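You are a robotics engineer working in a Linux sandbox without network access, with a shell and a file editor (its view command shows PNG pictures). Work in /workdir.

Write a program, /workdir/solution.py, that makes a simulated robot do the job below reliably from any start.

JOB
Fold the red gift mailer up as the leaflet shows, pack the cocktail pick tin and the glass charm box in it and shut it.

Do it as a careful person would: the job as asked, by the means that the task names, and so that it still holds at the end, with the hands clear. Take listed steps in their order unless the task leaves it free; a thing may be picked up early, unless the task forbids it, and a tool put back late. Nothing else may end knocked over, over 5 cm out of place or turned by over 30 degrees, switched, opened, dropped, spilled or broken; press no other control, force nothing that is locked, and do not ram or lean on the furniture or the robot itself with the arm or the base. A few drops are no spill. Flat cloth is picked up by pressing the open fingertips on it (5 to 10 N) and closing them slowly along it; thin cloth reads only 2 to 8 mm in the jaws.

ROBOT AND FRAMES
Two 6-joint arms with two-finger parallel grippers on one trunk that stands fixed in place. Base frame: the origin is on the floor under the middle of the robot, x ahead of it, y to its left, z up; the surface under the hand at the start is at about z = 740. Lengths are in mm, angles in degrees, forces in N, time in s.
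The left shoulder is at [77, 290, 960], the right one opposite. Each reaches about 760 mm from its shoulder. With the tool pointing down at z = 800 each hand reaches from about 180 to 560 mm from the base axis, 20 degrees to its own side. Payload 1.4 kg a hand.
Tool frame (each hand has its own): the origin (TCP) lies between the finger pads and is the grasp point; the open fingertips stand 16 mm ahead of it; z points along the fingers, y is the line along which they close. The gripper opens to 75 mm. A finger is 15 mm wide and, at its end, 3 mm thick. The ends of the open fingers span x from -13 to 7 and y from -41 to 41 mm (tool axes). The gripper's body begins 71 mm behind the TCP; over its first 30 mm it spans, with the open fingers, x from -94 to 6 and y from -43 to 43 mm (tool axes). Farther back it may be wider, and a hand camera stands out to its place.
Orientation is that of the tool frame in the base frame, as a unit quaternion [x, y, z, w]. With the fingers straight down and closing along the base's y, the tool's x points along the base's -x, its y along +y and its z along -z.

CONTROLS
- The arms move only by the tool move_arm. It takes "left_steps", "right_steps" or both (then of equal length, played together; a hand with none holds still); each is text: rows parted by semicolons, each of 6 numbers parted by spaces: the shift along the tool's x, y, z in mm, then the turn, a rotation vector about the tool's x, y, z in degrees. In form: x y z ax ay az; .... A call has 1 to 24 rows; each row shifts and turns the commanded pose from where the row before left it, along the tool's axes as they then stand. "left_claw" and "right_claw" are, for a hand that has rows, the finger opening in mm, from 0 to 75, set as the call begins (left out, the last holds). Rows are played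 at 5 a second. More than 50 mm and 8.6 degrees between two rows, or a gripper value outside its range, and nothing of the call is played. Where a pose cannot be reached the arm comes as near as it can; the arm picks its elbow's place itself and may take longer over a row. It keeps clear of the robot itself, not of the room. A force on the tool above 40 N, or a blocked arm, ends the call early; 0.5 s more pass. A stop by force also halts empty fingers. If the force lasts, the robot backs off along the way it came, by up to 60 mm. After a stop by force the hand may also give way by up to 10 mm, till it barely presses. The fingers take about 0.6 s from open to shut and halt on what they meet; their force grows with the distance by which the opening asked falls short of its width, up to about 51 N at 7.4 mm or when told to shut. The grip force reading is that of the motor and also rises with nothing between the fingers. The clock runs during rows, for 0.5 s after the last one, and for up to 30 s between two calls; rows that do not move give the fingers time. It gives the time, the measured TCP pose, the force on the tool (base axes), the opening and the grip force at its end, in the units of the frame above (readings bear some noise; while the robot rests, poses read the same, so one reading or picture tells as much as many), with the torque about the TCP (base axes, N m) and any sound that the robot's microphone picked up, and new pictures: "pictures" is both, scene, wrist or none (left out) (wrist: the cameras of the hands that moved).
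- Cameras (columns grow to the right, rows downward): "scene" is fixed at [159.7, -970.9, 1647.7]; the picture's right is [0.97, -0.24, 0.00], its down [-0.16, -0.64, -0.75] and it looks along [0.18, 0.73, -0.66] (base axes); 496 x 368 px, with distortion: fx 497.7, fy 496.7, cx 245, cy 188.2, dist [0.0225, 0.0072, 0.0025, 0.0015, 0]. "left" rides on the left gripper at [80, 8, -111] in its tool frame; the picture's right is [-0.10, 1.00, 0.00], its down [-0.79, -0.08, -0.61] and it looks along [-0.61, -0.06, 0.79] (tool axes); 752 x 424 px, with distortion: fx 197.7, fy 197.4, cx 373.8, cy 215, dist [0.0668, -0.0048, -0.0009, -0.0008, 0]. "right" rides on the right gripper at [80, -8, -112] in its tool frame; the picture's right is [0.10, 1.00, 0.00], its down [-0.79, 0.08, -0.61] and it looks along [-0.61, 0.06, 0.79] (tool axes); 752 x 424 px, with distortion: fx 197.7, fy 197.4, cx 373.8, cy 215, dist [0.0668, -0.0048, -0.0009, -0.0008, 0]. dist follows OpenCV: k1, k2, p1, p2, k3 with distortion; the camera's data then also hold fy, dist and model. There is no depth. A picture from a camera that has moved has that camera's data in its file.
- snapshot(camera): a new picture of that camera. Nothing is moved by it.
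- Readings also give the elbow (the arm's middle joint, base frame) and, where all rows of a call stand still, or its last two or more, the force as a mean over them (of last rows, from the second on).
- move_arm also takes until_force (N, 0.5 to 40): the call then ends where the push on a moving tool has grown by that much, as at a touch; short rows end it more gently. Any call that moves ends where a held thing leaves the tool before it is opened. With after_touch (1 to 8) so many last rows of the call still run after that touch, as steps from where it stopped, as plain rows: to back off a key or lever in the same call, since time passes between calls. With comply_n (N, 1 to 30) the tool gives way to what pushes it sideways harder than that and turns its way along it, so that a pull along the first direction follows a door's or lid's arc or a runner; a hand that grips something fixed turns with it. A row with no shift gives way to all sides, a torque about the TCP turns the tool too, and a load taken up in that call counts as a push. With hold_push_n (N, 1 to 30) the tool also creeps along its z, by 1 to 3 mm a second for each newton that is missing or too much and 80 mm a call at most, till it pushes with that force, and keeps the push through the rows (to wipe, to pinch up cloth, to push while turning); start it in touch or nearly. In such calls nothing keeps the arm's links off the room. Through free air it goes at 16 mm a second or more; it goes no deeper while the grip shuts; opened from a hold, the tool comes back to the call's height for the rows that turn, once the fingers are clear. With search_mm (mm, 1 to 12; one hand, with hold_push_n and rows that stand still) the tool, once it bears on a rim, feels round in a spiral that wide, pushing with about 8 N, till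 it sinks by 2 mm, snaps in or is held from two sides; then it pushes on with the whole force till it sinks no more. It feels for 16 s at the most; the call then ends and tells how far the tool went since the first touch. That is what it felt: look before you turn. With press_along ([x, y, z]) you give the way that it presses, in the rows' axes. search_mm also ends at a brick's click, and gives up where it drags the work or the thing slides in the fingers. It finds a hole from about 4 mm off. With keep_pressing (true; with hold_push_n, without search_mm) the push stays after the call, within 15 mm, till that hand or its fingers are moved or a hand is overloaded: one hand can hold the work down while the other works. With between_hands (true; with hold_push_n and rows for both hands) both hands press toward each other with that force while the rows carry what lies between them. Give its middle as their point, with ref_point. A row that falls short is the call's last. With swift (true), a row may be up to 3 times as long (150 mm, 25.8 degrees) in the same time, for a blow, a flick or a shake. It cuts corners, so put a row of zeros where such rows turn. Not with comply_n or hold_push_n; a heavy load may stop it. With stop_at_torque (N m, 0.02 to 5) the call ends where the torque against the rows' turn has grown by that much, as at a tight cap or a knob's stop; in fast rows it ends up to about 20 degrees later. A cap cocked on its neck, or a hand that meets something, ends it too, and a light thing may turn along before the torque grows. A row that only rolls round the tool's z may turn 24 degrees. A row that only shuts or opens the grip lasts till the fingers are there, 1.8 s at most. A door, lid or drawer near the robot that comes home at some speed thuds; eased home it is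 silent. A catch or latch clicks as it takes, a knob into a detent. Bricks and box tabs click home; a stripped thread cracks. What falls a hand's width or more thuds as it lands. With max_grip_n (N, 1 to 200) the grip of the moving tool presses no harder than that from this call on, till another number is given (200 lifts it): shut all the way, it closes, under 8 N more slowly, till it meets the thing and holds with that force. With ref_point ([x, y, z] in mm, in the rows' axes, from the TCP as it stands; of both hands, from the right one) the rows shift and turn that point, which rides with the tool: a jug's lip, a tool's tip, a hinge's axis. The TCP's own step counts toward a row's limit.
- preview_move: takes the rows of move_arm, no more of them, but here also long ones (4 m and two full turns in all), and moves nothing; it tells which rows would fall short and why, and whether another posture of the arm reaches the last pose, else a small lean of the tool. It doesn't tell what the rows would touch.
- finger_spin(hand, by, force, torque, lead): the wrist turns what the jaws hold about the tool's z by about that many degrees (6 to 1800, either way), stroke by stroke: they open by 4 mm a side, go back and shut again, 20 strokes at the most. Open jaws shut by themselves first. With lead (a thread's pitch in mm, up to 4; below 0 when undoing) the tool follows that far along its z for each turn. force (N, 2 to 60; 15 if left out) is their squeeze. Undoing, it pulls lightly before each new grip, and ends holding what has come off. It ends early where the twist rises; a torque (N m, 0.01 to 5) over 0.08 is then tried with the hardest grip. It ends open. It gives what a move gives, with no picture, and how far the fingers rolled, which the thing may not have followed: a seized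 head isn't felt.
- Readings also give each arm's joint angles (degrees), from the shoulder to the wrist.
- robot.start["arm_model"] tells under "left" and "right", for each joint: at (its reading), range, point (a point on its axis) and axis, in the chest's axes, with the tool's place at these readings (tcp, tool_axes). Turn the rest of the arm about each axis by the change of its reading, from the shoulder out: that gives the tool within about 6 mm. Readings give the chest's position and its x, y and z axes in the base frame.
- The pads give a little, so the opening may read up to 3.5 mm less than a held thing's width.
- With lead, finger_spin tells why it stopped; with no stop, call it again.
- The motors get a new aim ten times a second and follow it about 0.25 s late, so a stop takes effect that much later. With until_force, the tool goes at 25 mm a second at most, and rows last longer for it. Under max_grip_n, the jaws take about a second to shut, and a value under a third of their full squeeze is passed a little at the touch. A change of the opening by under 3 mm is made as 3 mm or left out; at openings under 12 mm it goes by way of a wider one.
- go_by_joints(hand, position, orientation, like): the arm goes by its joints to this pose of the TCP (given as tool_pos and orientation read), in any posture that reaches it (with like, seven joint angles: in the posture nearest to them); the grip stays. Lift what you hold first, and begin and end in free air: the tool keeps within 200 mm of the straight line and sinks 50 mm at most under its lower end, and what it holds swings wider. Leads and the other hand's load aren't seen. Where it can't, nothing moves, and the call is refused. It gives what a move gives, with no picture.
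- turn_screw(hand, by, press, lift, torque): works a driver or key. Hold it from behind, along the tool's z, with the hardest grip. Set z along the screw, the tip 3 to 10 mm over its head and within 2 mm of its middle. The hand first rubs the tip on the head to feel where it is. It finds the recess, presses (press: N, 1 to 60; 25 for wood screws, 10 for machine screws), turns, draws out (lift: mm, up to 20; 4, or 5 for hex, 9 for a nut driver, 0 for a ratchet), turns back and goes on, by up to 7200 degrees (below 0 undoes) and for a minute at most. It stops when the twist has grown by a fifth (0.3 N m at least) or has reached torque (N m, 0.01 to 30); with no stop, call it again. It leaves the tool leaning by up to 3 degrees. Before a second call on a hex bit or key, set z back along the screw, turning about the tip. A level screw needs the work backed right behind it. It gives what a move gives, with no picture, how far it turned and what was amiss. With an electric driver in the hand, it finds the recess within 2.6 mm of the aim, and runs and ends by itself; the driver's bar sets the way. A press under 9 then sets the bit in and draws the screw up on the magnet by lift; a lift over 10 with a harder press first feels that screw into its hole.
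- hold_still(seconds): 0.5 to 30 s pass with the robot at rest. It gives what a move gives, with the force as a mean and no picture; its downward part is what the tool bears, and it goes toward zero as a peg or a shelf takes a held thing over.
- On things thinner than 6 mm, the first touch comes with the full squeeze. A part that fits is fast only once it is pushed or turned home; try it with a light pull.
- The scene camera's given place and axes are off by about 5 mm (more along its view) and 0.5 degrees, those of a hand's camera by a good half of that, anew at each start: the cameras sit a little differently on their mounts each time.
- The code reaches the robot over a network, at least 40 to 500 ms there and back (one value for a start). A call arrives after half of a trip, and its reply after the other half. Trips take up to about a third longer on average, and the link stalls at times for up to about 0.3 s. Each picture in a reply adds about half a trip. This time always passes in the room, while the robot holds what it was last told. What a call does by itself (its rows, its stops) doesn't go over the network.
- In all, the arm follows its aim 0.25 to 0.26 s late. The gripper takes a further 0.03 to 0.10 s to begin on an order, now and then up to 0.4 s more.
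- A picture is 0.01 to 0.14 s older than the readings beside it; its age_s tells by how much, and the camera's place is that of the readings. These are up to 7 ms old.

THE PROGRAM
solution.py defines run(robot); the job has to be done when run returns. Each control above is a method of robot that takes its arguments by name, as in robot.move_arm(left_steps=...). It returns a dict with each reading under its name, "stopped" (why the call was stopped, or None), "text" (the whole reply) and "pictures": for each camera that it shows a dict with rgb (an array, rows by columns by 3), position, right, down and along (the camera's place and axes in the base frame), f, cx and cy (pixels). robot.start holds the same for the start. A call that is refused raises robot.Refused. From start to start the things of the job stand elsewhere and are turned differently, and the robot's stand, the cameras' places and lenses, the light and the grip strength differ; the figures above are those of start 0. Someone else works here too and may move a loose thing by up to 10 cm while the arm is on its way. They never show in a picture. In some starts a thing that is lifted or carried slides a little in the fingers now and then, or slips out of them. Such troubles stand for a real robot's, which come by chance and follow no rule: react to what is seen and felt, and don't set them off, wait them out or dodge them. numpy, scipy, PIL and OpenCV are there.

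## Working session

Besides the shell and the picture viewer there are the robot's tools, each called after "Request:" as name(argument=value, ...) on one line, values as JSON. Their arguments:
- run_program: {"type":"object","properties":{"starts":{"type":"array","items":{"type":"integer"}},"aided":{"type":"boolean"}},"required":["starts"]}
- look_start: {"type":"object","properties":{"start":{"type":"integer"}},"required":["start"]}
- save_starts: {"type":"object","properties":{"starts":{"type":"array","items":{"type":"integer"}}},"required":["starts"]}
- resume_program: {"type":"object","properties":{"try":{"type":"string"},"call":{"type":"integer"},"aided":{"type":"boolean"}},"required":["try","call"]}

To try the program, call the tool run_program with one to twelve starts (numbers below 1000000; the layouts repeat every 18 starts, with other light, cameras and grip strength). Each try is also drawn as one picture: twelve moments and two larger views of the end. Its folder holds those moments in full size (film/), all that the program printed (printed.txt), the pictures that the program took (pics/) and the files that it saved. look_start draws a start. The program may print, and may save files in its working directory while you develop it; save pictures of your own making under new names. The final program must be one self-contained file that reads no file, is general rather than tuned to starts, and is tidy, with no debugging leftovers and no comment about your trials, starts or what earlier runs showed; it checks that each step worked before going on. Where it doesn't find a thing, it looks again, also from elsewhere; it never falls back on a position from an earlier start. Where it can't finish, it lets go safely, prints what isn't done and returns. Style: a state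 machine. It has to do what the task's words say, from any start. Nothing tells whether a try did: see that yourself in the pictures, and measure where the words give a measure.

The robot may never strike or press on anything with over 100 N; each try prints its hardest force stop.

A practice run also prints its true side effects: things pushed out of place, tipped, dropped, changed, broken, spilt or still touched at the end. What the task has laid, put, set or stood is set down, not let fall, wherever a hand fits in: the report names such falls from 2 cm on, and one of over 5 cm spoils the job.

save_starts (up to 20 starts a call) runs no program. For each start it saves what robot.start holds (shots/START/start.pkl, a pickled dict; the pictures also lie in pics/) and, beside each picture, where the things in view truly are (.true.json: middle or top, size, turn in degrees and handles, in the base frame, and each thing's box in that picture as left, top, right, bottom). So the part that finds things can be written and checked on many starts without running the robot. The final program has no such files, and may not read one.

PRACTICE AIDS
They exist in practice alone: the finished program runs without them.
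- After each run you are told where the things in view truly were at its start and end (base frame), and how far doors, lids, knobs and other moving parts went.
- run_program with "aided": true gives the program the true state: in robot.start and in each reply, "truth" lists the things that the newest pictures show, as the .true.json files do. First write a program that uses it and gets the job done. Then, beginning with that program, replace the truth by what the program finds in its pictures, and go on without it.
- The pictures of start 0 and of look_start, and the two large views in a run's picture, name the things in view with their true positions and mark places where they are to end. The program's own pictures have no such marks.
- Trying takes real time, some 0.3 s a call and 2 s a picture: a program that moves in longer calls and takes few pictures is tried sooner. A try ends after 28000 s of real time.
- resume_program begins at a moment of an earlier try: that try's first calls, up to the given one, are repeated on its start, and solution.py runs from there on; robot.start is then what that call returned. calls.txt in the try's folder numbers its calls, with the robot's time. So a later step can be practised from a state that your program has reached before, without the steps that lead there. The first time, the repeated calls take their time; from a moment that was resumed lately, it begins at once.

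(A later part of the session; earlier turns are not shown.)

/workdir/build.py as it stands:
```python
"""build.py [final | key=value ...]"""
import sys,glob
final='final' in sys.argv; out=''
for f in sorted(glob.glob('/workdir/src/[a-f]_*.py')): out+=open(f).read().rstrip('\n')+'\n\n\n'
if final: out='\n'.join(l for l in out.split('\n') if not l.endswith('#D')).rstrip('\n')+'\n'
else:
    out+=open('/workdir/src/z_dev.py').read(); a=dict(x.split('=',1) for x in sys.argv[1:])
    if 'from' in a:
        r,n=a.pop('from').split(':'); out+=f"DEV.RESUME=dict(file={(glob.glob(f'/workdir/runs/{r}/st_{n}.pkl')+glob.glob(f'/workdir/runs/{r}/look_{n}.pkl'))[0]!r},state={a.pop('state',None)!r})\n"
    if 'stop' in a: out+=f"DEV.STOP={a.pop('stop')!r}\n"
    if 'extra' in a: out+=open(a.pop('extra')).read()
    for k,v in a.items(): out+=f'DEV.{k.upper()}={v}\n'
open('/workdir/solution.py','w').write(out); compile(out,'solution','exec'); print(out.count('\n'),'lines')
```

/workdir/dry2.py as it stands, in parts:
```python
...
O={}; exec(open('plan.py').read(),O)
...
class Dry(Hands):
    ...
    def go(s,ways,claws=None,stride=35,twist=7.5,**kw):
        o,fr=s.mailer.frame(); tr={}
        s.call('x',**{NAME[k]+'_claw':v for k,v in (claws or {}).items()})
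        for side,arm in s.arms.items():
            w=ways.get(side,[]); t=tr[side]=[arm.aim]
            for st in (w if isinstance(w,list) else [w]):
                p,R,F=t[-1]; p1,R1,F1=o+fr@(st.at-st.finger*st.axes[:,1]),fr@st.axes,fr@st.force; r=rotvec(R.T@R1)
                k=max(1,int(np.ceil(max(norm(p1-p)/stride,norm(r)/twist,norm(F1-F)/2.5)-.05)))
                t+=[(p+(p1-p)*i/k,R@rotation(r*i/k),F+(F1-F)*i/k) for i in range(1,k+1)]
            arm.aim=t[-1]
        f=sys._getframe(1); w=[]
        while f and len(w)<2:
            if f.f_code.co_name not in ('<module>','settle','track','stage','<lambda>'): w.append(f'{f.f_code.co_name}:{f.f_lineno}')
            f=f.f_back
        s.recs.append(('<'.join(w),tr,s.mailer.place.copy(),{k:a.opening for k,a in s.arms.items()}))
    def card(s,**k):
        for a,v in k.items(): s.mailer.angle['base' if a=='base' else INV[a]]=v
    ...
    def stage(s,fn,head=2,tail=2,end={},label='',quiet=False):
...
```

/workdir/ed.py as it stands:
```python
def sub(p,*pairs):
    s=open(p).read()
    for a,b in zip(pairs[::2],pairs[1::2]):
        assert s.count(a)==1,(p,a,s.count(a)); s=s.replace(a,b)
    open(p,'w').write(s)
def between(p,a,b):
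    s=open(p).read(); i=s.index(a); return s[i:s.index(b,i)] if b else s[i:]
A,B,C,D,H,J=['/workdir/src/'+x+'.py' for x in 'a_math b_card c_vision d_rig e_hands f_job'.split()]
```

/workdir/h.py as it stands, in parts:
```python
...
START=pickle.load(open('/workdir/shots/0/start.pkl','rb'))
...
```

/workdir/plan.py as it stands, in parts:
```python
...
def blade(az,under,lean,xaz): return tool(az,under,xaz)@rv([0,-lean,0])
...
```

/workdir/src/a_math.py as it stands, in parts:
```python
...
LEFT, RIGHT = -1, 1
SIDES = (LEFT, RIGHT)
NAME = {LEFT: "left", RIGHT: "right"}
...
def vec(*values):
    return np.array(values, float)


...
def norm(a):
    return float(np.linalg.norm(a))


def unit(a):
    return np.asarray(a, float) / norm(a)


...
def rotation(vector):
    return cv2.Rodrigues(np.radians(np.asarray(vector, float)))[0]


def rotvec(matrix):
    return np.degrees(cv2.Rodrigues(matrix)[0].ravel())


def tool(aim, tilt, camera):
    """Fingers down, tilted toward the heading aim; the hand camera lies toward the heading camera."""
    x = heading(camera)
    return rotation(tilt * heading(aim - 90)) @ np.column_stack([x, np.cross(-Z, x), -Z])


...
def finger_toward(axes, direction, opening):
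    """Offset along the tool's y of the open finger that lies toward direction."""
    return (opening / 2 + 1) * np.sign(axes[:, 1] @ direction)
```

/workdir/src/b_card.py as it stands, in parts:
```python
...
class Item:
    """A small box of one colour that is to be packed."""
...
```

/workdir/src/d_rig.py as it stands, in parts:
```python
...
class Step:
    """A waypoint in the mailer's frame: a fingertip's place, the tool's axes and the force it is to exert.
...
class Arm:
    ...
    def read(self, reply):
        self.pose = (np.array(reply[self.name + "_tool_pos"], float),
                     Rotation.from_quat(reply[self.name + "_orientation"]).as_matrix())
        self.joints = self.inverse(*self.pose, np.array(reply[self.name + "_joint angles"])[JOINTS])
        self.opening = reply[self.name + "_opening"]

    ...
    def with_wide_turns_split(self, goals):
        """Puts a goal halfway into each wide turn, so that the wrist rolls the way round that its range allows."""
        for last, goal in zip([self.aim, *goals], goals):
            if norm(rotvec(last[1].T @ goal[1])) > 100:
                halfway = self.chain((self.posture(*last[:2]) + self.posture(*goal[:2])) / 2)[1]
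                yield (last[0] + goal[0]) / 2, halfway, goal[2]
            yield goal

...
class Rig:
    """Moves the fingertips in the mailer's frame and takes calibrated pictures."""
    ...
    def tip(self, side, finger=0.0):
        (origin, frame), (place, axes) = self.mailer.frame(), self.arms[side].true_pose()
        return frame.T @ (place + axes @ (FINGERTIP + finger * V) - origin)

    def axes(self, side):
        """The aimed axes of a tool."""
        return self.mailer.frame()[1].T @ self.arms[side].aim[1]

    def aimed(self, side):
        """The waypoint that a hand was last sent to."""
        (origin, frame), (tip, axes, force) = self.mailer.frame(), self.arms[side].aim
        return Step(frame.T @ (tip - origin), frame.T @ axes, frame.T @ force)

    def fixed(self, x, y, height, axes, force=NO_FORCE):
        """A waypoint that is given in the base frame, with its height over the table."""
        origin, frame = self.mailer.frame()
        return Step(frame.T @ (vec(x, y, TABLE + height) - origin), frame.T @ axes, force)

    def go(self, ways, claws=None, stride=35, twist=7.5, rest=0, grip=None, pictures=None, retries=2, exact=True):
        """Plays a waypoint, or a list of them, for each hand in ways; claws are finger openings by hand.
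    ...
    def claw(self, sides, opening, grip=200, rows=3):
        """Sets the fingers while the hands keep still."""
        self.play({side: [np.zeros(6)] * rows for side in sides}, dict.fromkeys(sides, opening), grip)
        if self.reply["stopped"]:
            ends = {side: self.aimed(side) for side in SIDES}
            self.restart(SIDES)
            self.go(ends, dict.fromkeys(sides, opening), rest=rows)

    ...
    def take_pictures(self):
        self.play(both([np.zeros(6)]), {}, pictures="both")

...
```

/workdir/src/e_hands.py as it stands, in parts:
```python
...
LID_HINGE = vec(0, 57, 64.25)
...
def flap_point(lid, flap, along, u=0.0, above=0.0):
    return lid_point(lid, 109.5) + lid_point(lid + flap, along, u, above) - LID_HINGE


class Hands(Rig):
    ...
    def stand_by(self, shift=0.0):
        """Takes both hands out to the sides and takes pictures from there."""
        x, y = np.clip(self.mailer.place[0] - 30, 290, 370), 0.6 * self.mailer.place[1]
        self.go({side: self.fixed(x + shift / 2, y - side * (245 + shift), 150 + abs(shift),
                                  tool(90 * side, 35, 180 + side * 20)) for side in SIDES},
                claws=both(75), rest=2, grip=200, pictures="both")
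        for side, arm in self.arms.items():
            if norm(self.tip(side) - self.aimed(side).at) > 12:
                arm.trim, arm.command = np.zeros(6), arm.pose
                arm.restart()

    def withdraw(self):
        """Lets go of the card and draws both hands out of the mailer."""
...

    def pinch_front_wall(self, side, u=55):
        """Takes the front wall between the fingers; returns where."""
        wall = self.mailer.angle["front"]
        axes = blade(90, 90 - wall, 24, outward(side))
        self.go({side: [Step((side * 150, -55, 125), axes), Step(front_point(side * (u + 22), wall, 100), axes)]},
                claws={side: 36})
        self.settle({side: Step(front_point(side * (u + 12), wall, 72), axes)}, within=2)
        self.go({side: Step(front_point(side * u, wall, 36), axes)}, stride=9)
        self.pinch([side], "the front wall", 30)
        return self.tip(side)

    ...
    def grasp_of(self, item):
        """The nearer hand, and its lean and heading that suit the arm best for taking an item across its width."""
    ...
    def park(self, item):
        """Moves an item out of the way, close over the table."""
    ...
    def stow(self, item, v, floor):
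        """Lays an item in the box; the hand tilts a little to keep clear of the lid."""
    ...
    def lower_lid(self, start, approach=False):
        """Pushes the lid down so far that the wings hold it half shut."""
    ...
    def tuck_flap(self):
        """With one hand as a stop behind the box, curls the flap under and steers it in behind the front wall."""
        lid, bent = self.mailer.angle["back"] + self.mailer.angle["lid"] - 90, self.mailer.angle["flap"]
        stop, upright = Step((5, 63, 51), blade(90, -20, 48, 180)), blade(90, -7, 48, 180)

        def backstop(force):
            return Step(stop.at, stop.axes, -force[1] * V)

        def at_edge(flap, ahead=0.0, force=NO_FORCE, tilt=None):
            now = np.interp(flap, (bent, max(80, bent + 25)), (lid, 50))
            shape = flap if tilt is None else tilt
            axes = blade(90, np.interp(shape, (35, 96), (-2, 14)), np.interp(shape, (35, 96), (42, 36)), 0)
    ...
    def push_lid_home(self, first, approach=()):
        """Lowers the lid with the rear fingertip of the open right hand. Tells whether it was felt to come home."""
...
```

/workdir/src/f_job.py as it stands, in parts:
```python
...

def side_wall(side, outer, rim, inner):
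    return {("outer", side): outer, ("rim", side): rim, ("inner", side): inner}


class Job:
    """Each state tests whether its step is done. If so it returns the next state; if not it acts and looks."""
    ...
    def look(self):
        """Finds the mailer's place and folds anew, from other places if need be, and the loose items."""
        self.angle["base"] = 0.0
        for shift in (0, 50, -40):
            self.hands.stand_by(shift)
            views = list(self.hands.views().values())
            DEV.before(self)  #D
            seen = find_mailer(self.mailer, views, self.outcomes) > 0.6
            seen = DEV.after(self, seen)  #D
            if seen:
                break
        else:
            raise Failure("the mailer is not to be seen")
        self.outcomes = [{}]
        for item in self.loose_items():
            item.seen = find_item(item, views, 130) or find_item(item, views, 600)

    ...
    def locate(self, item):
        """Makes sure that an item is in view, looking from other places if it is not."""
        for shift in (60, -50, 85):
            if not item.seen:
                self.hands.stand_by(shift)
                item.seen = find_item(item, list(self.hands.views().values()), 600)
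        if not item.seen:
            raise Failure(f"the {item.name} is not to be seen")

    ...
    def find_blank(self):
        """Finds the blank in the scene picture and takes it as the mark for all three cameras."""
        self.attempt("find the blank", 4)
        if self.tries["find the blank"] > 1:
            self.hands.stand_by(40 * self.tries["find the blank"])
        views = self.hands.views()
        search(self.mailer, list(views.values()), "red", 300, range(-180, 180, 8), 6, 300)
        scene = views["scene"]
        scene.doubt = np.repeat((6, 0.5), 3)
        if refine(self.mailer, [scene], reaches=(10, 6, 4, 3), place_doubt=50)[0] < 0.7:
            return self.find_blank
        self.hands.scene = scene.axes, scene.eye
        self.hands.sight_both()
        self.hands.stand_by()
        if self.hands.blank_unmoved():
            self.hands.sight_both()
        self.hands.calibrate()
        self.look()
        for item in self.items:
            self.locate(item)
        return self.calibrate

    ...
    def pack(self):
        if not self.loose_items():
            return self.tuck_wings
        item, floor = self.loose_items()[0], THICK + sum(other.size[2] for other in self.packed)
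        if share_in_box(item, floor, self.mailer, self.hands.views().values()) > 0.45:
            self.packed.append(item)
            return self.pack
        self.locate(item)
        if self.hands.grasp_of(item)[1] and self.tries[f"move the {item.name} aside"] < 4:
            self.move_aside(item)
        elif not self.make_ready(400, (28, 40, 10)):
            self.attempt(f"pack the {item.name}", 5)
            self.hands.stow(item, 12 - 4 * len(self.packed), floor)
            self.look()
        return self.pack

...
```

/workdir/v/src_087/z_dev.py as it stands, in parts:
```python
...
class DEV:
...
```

```bash
cd /workdir && sed -i 's/values()) > 0.45:/values()) > 0.55:/' src/f_job.py && python3 - <<'E'
from ed import *
sub('dry2.py','''            for st in (w if isinstance(w,list) else [w]):
                p,R,F=t[-1]; p1,R1,F1=o+fr@(st.at-st.finger*st.axes[:,1]),fr@st.axes,fr@st.force; r=rotvec(R.T@R1)''','''            for p1,R1,F1 in arm.with_wide_turns_split([(o+fr@(st.at-st.finger*st.axes[:,1]),fr@st.axes,fr@st.force) for st in (w if isinstance(w,list) else [w])]):
                p,R,F=t[-1]; r=rotvec(R.T@R1)''')
E
cat > t36.py <<'E'
exec(open('dry2.py').read())
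d=Dry(); m=d.mailer; m.place=vec(400,0,-90); d.card(fw=90,bw=89,lfe=90,lbe=90,rfe=90,rbe=90,low=90,row=90,lwt=90,rwt=90,liw=90,riw=90); d.stand_by()
for pl in [(400,350,90),(455,500,-90),(435,428,-89),(486,500,-88),(495,467,14),(520,560,30),(300,330,10),(400,-350,90),(314,-351,0),(350,-388,-126),(432,-363,69),(250,-420,80),(540,-380,0)]:
    it=Item('t','g',(115,42,18)); it.place=vec(*pl); d.width=42; g=d.grasp_of(it)
    if g[1]: d.stage(lambda:d.park(it),99,0,label=f'park {pl} {g}')
    else: d.stage(lambda:d.stow(it,12,2.5),99,0,label=f'stow {pl} {g}')
d.width=None
for sh in (60,-50,85,50,-40,80,120,160): d.stage(lambda:d.stand_by(sh),99,0,label=f'standby {sh}')
d.card(tf=13); d.stage(d.tuck_wings,1,1,dict(l=50,tf=19,llw=88,rlw=88))
d.stage(d.tuck_flap,1,1,dict(l=90,tf=90))
d.card(l=48,tf=62); d.stage(d.tuck_flap,1,1,dict(l=90,tf=90),label='retry')
d.card(l=68,tf=42); d.stage(d.tuck_flap,1,1,dict(l=90,tf=90),label='retry outside')
d.card(l=24,tf=62); d.stage(lambda:d.lower_lid(24,True),1,1,dict(l=48),label='lower')
d.card(l=18,tf=56,llw=45,rlw=45); d.stage(d.tuck_wings,1,1,dict(l=50,llw=88,rlw=88),label='wings again')
d.card(l=76,tf=100); d.stage(lambda:d.push_lid_home(76,[(120, -15, 140), (4, -15, 115)]),0,1,dict(l=90,tf=90),label='press')
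E
python3 t36.py 2>&1 | cut -c1-200
```

```text
## stow (400, 350, 90) (-1, 0, np.float64(90.0))
  7/11 set_down:499<stow:537 lW:tf=8@3/3
  8/11 carry:493<set_down:500 lW:tf=8@3/3
  9/11 set_down:501<stow:537 lW:tf=8@0/1
  10/11 stow:538 lW:tf=8@0/14
## stow (455, 500, -90) (-1, 0, np.float64(-90.0))
  7/11 set_down:499<stow:537 lW:tf=8@3/3
  8/11 carry:493<set_down:500 lW:tf=8@3/3
  9/11 set_down:501<stow:537 lW:tf=8@0/1
  10/11 stow:538 lW:tf=8@0/14
## stow (435, 428, -89) (-1, 0, np.float64(91.0))
  7/11 set_down:499<stow:537 lW:tf=8@3/3
  8/11 carry:493<set_down:500 lW:tf=8@3/3
  9/11 set_down:501<stow:537 lW:tf=8@0/1
  10/11 stow:538 lW:tf=8@0/14
## stow (486, 500, -88) (-1, 0, np.float64(-88.0))
  7/11 set_down:499<stow:537 lW:tf=8@3/3
  8/11 carry:493<set_down:500 lW:tf=8@3/3
  9/11 set_down:501<stow:537 lW:tf=8@0/1
  10/11 stow:538 lW:tf=8@0/14
## park (495, 467, 14) (-1, 15, np.float64(194.0))
## park (520, 560, 30) (-1, 15, np.float64(210.0))
## stow (300, 330, 10) (-1, 0, np.float64(190.0))
  7/11 set_down:499<stow:537 lW:tf=8@3/3
  8/11 carry:493<set_down:500 lW:tf=8@3/3
  9/11 set_down:501<stow:537 lW:tf=8@0/1
  10/11 stow:538 lW:tf=8@0/14
## stow (400, -350, 90) (1, 0, np.float64(270.0))
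  7/11 set_down:499<stow:537 rW:tf=9@3/3
  8/11 carry:493<set_down:500 rW:tf=8@3/3
  9/11 set_down:501<stow:537 rW:tf=8@0/1
  10/11 stow:538 rW:tf=8@0/14
## stow (314, -351, 0) (1, 0, np.float64(180.0))
  7/11 set_down:499<stow:537 rW:tf=9@3/3
  8/11 carry:493<set_down:500 rW:tf=8@3/3
  9/11 set_down:501<stow:537 rW:tf=8@0/1
  10/11 stow:538 rW:tf=8@0/14
## stow (350, -388, -126) (1, 0, np.float64(-126.0))
  7/11 set_down:499<stow:537 rW:tf=9@3/3
  8/11 carry:493<set_down:500 rW:tf=8@3/3
  9/11 set_down:501<stow:537 rW:tf=8@0/1
  10/11 stow:538 rW:tf=8@0/14
## stow (432, -363, 69) (1, 0, np.float64(249.0))
  7/11 set_down:499<stow:537 rW:tf=9@3/3
  8/11 carry:493<set_down:500 rW:tf=8@3/3
  9/11 set_down:501<stow:537 rW:tf=8@0/1
  10/11 stow:538 rW:tf=8@0/14
## stow (250, -420, 80) (1, 0, np.float64(260.0))
  7/11 set_down:499<stow:537 rW:tf=9@3/3
  8/11 carry:493<set_down:500 rW:tf=8@3/3
  9/11 set_down:501<stow:537 rW:tf=8@0/1
  10/11 stow:538 rW:tf=8@0/14
## park (540, -380, 0) (1, 15, np.float64(180.0))
## standby 60
  0/1 stand_by:35 lJ4=3@3/3 rJ4=3@3/3
  1/1 stand_by:35 lJ4=3@0/3 rJ4=3@0/3
## standby -50
## standby 85
  0/1 stand_by:35 lJ4=-8@4/4 rJ4=-8@4/4
  1/1 stand_by:35 lJ4=-8@0/4 rJ4=-8@0/4
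## standby 50
  0/1 stand_by:35 lJ4=7@3/3 rJ4=7@3/3
  1/1 stand_by:35 lJ4=7@0/3 rJ4=7@0/3
## standby -40
## standby 80
  0/1 stand_by:35 lJ4=-5@4/4 rJ4=-5@4/4
  1/1 stand_by:35 lJ4=-5@0/4 rJ4=-5@0/4
## standby 120
  0/1 stand_by:35 lJ4=-50@6/6 rJ4=-50@6/6
  1/1 stand_by:35 lJ4=-50@0/6 rJ4=-50@0/6
## standby 160
  0/1 stand_by:35 lJ4=-50@6/7 rJ4=-50@6/7
  1/1 stand_by:35 lJ4=-50@0/7 rJ4=-50@0/7
## tuck_wings:567
  9/10 lower_lid:604<tuck_wings:586 rF:tf=-3@4/25
## tuck_flap:628
  13/26 tuck_flap:648 apart=18@2/2
  14/26 tuck_flap:648 apart=15@2/2
  15/26 tuck_flap:648 apart=15@2/2
  16/26 tuck_flap:648 apart=15@0/2
  17/26 tuck_flap:648 apart=20@0/3
  20/26 tuck_flap:651 apart=16@0/2
  25/26 lift:327<push_lid_home:667 rF:l=1@0/10
## retry
  6/19 tuck_flap:648 apart=18@2/2
  7/19 tuck_flap:648 apart=15@2/2
  8/19 tuck_flap:648 apart=15@2/2
  9/19 tuck_flap:648 apart=15@0/2
  10/19 tuck_flap:648 apart=20@0/3
  13/19 tuck_flap:651 apart=16@0/2
  18/19 lift:327<push_lid_home:667 rF:l=1@0/10
## retry outside
  11/24 tuck_flap:648 apart=18@2/2
  12/24 tuck_flap:648 apart=15@2/2
  13/24 tuck_flap:648 apart=15@2/2
  14/24 tuck_flap:648 apart=15@0/2
  15/24 tuck_flap:648 apart=20@0/3
  18/24 tuck_flap:651 apart=16@0/2
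  23/24 lift:327<push_lid_home:667 rF:l=1@0/10
## lower
  2/3 lower_lid:604 rF:tf=-3@1/27 rF:l=-0@4/27
## wings again
  9/10 lower_lid:604<tuck_wings:586 rF:tf=-3@2/27 rF:l=-2@3/27
## press
  3/4 lift:327<push_lid_home:667 rF:l=1@0/10
```

```bash
cd /workdir && python3 - <<'E'
from ed import *
sub(H,'''150 + abs(shift),
                                  tool(90 * side, 35, 180 + side * 20))''','''150 + abs(shift),
                                  tool(90 * side, 35 - max(0, shift) / 4, 180 + side * 20))''')
sub(J,'''            self.hands.stand_by(40 * self.tries["find the blank"])''','''            self.hands.stand_by(OTHER_VIEWS[self.tries["find the blank"] - 2])''',
'for shift in (0, 50, -40):','for shift in (0, *OTHER_VIEWS):','for shift in (60, -50, 85):','for shift in OTHER_VIEWS:',
'def side_wall(side','OTHER_VIEWS = (50, -40, 90)\n\n\ndef side_wall(side')
E
grep -n "def apart" -A12 plan.py; cat > t37.py <<'E'
exec(open('dry2.py').read())
d=Dry(); m=d.mailer; m.place=vec(400,0,-90); d.card(fw=90,bw=89); d.stand_by()
for sh in OTHER_VIEWS: d.stage(lambda:d.stand_by(sh),99,0,label=f'standby {sh}')
for su,st,sl,pu,pl in [(5,-20,48,0,30),(5,-20,54,0,30),(5,-20,48,0,36),(0,-20,48,0,30),(5,-20,42,0,30),(5,-20,48,0,24),(5,-24,48,0,30),(5,-20,54,0,36)]:
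    o=[]
    for lid,flap in ((45,62),(45,80),(45,97),(46,112),(49,120),(54,120)):
        at=flap_point(lid,flap,30,pu,1.5); F=4.5*unit(LID_HINGE-at); ax=blade(90,27,pl,0); R=O['Hand']('right',at-finger_toward(ax,-V,56)*ax[:,1],ax,58,0,F,X=400,Y=0,yaw=-90)
        L=O['Hand']('left',vec(su,63,51),blade(90,st,sl,180),2,0,-0.8*F[1]*V,X=400,Y=0,yaw=-90); o.append(O['apart'](L,R))
    print(su,st,sl,pu,pl,np.round(o),'jm %.0f %.0f'%(L.jm,R.jm))
E
python3 t37.py
```

```text
41:def apart(a,b): return (np.linalg.norm(a.c[:,None]-b.c[None],axis=2)-a.r[:,None]-b.r).min()
42-def both(a,b,ang=None): print(f'apart {apart(a,b):.0f} |',a.txt(ang),'|',b.txt(ang))
43-def tool2(tu,tv,xaz):
44-    """Fingers aim tu degrees toward +u and tv toward +v."""
45-    z=unit([np.tan(np.radians(tu)),np.tan(np.radians(tv)),-1]); return tool(np.degrees(np.arctan2(z[1],z[0])),np.degrees(np.arccos(-z[2])),xaz)
46-def blade(az,under,lean,xaz): return tool(az,under,xaz)@rv([0,-lean,0])
47-def yo(R,az,op): return -(op/2+1)*np.sign(R[:,1]@A(*cs(az),0))
48-def lead(h,u,R,F,X=385):
49-    a=Hand(h,u,R,0,0,F,X=X); b=Hand(h,u,R,0,0,(0,0,0),X=X); dq=(a.q-b.q)*(1+FLEX*KP*np.pi/180)
50-    p,Q=ARM[h].fk(b.q+dq); p0,Q0=ARM[h].fk(b.q); return '%.0f/%.0f'%(np.linalg.norm(p-p0),np.linalg.norm(lg(Q.T@Q0)))
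## standby 50
  0/1 stand_by:35 lJ4=11@3/3 rJ4=11@3/3
  1/1 stand_by:35 lJ4=11@0/3 rJ4=11@0/3
## standby -40
## standby 90
  0/1 stand_by:35 lJ4=-1@4/4 rJ4=-1@4/4
  1/1 stand_by:35 lJ4=-1@0/4 rJ4=-1@0/4
5 -20 48 0 30 [34. 30. 26. 18. 15. 15.] jm 35 54
5 -20 54 0 30 [40. 36. 29. 22. 18. 18.] jm 31 54
5 -20 48 0 36 [35. 31. 25. 18. 14. 14.] jm 35 50
0 -20 48 0 30 [37. 33. 27. 20. 16. 16.] jm 35 54
5 -20 42 0 30 [31. 27. 23. 16. 14. 13.] jm 26 54
5 -20 48 0 24 [34. 30. 25. 18. 15. 15.] jm 35 59
5 -24 48 0 30 [42. 38. 33. 25. 22. 20.] jm 27 54
5 -20 54 0 36 [42. 37. 29. 22. 18. 18.] jm 31 50
```

```bash
cd /workdir && python3 - <<'E'
from ed import *
sub(H,'max(0, shift) / 4','max(0, shift) / 3','Step((5, 63, 51), blade(90, -20, 48, 180))','Step((5, 63, 51), blade(90, -23, 50, 180))')
sub(J,'(50, -40, 90)','(45, -40, 70)')
E
python3 t37.py | head -6; python3 t36.py 2>&1 | cut -c1-200 | sed -n '/## tuck_flap/,/## retry outside/p'; python3 t24.py 2>&1 | cut -c1-150 | grep -v '^##' | head -50; python3 build.py from=087_start18:427
```

```text
## standby 45
## standby -40
## standby 70
  0/1 stand_by:35 lJ4=6@4/4 rJ4=6@4/4
  1/1 stand_by:35 lJ4=6@0/4 rJ4=6@0/4
5 -20 48 0 30 [34. 30. 26. 18. 15. 15.] jm 35 54
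## tuck_flap:628
  15/26 tuck_flap:648 apart=20@2/2
  16/26 tuck_flap:648 apart=20@0/2
  25/26 lift:327<push_lid_home:667 rF:l=1@0/10
## retry
  8/19 tuck_flap:648 apart=20@2/2
  9/19 tuck_flap:648 apart=20@0/2
  18/19 lift:327<push_lid_home:667 rF:l=1@0/10
## retry outside
  5/26 flick_up_lid:157 l:table=3@3/3
  6/26 flick_up_lid:159 l:table=3@0/14
  7/26 flick_up_lid:161 l:table=3@0/1
  8/26 flick_up_lid:169 l:table=3@0/11
  24/26 lift:327<flick_up_lid:179 rF:base=0@0/12
  19/20 lift:327<crease_back_wall:203 lF:liw=0@0/10
  10/11 lift:327<fold_front_ear:305 lF:low=2@0/11 lF:lwt=-1@0/11 lF:liw=-1@0/11
  10/11 lift:327<fold_front_ear:305 rF:row=2@0/11 rF:rwt=-1@0/11 rF:riw=-1@0/11
  12/14 release_front_wall:326<crease_outer_wall:369 lF:fw=-3@0/7
  12/14 release_front_wall:326<crease_outer_wall:369 rF:fw=-3@0/7
  3/20 hold_by_front_wall:321 lF:fw=-3@1/2
  4/20 hold_by_front_wall:322 lF:fw=-3@0/6
  16/20 seat_inner_wall:427 apart=16@4/7
  17/20 seat_inner_wall:429 apart=19@0/13
  3/20 hold_by_front_wall:321 lF:fw=-3@1/2
  4/20 hold_by_front_wall:322 lF:fw=-3@0/6
  16/20 seat_inner_wall:427 apart=16@4/7
  17/20 seat_inner_wall:429 apart=19@0/13
  3/32 hold_by_front_wall:321 lF:fw=-3@1/2
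  4/32 hold_by_front_wall:322 lF:fw=-3@0/6
  6/32 push_back_wall:339 rF:rlw=-3@5/14
  9/32 roll_inner_wall:377 rF:riw=-1@5/5
  28/32 seat_inner_wall:427 apart=16@4/7
  29/32 seat_inner_wall:429 rF:l=-0@0/13 rF:rlw=-1@0/13 rB:l=6@0/13 rB:rlw=6@0/13 rW:tf=-2@0/13 apart=19@0/13
  30/32 release_front_wall:326 lF:fw=-0@0/7
  3/20 hold_by_front_wall:321 rF:fw=-0@0/2
  4/20 hold_by_front_wall:322 rF:fw=-0@0/6
  16/20 seat_inner_wall:427 apart=16@4/7
  17/20 seat_inner_wall:429 apart=19@0/13
  3/20 hold_by_front_wall:321 rF:fw=-0@0/2
  4/20 hold_by_front_wall:322 rF:fw=-0@0/6
  16/20 seat_inner_wall:427 apart=16@4/7
  17/20 seat_inner_wall:429 apart=19@0/13
  3/32 hold_by_front_wall:321 rF:fw=-0@0/2
  4/32 hold_by_front_wall:322 rF:fw=-0@0/6
  6/32 push_back_wall:339 lF:llw=-2@8/11
  9/32 roll_inner_wall:377 lF:liw=-1@5/5
  28/32 seat_inner_wall:427 apart=16@4/7
  29/32 seat_inner_wall:429 lF:l=-0@0/13 lF:llw=-1@0/13 lB:l=6@0/13 lB:llw=6@0/13 lW:tf=-2@0/13 apart=19@0/13
  30/32 release_front_wall:326 rF:fw=-0@0/7
  7/11 set_down:499<stow:537 lW:tf=4@3/3
  8/11 carry:493<set_down:500 lW:tf=3@2/3
  9/11 set_down:501<stow:537 lW:tf=3@0/1
  10/11 stow:538 lW:tf=3@0/14
  8/11 carry:493<set_down:500 rW:tf=8@3/3
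  9/11 set_down:501<stow:537 rW:tf=8@0/1
  10/11 stow:538 rW:tf=8@0/13
  4/10 tuck_wings:577 r:plate=20@4/24 rJ3=12@6/24
  9/10 lower_lid:604<tuck_wings:586 rF:tf=-4@0/25
  15/26 tuck_flap:648 apart=20@2/2
1970 lines
```

```bash
cd /workdir && sed -i 's/def pinch_front_wall(self, side, u=55):/def pinch_front_wall(self, side, u=57):/' src/e_hands.py && python3 build.py && cat > t38.py <<'E'
# fake robot with perfect kinematics to exercise Rig.go / play for crashes
from h import *
class Fake:
    start=START
    class Refused(Exception): pass
    def __init__(s): s.p={n:(np.array(START[n+'_tool_pos']),Rotation.from_quat(START[n+'_orientation']).as_matrix()) for n in('left','right')}; s.r=dict(START); s.short=False
    def move_arm(s,**a):
        r=dict(s.r,stopped=None,text='')
        for n in s.p:
            rows=[np.array(x.split(),float) for x in a.get(n+'_steps','').split(';') if x]; assert len(rows)<=24
            if s.short: rows=rows[:2]; r['text']='left hand out of reach, approached as far as the arm can: row 2 (row 2: the arm would meet the other arm; short by 0.0 mm and 2.0 degrees)'
            for w in rows:
                assert norm(w[:3])<=50 and norm(w[3:])<=8.6
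                p,R=s.p[n]; s.p[n]=p+R@w[:3],R@rotation(w[3:])
            r[n+'_tool_pos']=s.p[n][0]; r[n+'_orientation']=Rotation.from_matrix(s.p[n][1]).as_quat(); r[n+'_opening']=a.get(n+'_claw',r[n+'_opening'])
        s.r=r; return r
DEV.log=lambda *a:None
f=Fake(); j=Job(f); H=j.hands; H.stand_by(); print(H.tip(LEFT)-H.aimed(LEFT).at,[norm(H.arms[s].command[0]-f.p[NAME[s]][0]) for s in SIDES])
H.take_pictures(); H.claw([LEFT],20); H.withdraw(); f.short=True
try: H.stand_by(45)
except Trouble as t: print(t)
print([norm(H.arms[s].command[0]-f.p[NAME[s]][0]) for s in SIDES]); f.short=False
H.go({LEFT:H.fixed(455,500,30,blade(0,0,0,-90))}); print(H.arms[LEFT].aimed_joints); H.go({LEFT:H.fixed(400,210,30,blade(0,0,0,90))}); print(H.arms[LEFT].aimed_joints)
j.mailer.angle.update(back=90,lid=48,flap=20); H.stand_by(); print(H.tuck_flap()); H.stand_by()
it=j.items[0]; it.place=vec(400,350,90); H.arms[LEFT].opening=42; f.r['left_opening']=42; H.load=(LEFT,it,(400,350,5,blade(0,0,0,90))); H.withdraw(); print(H.load,H.tip(LEFT))
E
python3 t38.py
```

```text
1969 lines
[-1.1  1.2 -0.8] [0.00121372231936638, 0.0021736241697187294]
a pose was out of reach
[0.001854895415119157, 0.0023467434688196264]
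[-31.7  52.4  72.3  54.4  90.   58.3]
[ 21.5  33.2 107.6  38.6  90.  -68.5]
True
None [-347.8   18.2  132.4]
```

```bash
cd /workdir && ls && wc -l src/*.py solution.py && cat build.py && cat s.sh r.sh
```

```text
avg.npy
build.py
cam.py
col0.py
col1.py
col2.py
colS.pkl
colx.npy
crop.py
dry.py
dry2.py
e1.py
e10.py
e11.py
e12.py
e13.py
e14.py
e15.py
e16.py
e17.py
e18.py
e19.py
e2.py
e20.py
e21.py
e22.py
e23.py
e24.py
e25.py
e26.py
e27.py
e28.py
e29.py
e3.py
e30.py
e31.py
e32.py
e33.py
e34.py
e35.py
e36.py
e37.py
e38.py
e39.py
e4.py
e40.py
e41.py
e42.py
e5.py
e6.py
e7.py
e8.py
e9.py
ed.py
fit0.py
fit1.py
fits.pkl
geo0.py
h.py
jumps.py
kin.py
lastpics.py
lay.pkl
leaf.pkl
lg.py
lib0.py
lib1.py
model.py
mont.py
o.sh
oo.sh
out.txt
pics
plan.py
r.sh
runs
s.sh
shots
solution.py
src
st.py
st_077.py
st_last.py
start0
t1.py
t10.py
t11.py
t12.py
t13.py
t14.py
t15.py
t16.py
t17.py
t18.py
t19.py
t2.py
t20.py
t21.py
t22.py
t23.py
t24.py
t25.py
t26.py
t27.py
t3.py
t30.py
t31.py
t32.py
t33.py
t34.py
t35.py
t36.py
t37.py
t38.py
t4.py
t5.py
t6.py
t7.py
t8.py
t9.py
v
x1.py
x2.py
    93 src/a_math.py
   130 src/b_card.py
   260 src/c_vision.py
   398 src/d_rig.py
   668 src/e_hands.py
   326 src/f_job.py
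    88 src/z_dev.py
  1969 solution.py
  3932 total
"""build.py [final | key=value ...]"""
import sys,glob
final='final' in sys.argv; out=''
for f in sorted(glob.glob('/workdir/src/[a-f]_*.py')): out+=open(f).read().rstrip('\n')+'\n\n\n'
if final: out='\n'.join(l for l in out.split('\n') if not l.endswith('#D')).rstrip('\n')+'\n'
else:
    out+=open('/workdir/src/z_dev.py').read(); a=dict(x.split('=',1) for x in sys.argv[1:])
    if 'from' in a:
        r,n=a.pop('from').split(':'); out+=f"DEV.RESUME=dict(file={(glob.glob(f'/workdir/runs/{r}/st_{n}.pkl')+glob.glob(f'/workdir/runs/{r}/look_{n}.pkl'))[0]!r},state={a.pop('state',None)!r})\n"
    if 'stop' in a: out+=f"DEV.STOP={a.pop('stop')!r}\n"
    if 'extra' in a: out+=open(a.pop('extra')).read()
    for k,v in a.items(): out+=f'DEV.{k.upper()}={v}\n'
open('/workdir/solution.py','w').write(out); compile(out,'solution','exec'); print(out.count('\n'),'lines')
# s.sh RUNGLOB : states, looks, troubles
for d in runs/$1*; do echo "#### $d"; grep -E '===|LOOK|item|OVERR|>>|Trace|Error' $d/out.txt | sed 's/ real=[0-9]*//' | cut -c1-${2:-200}; done
# r.sh RUN FROM TO : call lines
awk -v a=$2 -v b=$3 '{n=($1=="===")?$2:$1; if (n ~ /^[0-9]+$/) c=n+0; if (c>=a && c<=b) print}' runs/$1*/out.txt | cut -c1-${4:-220}
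```

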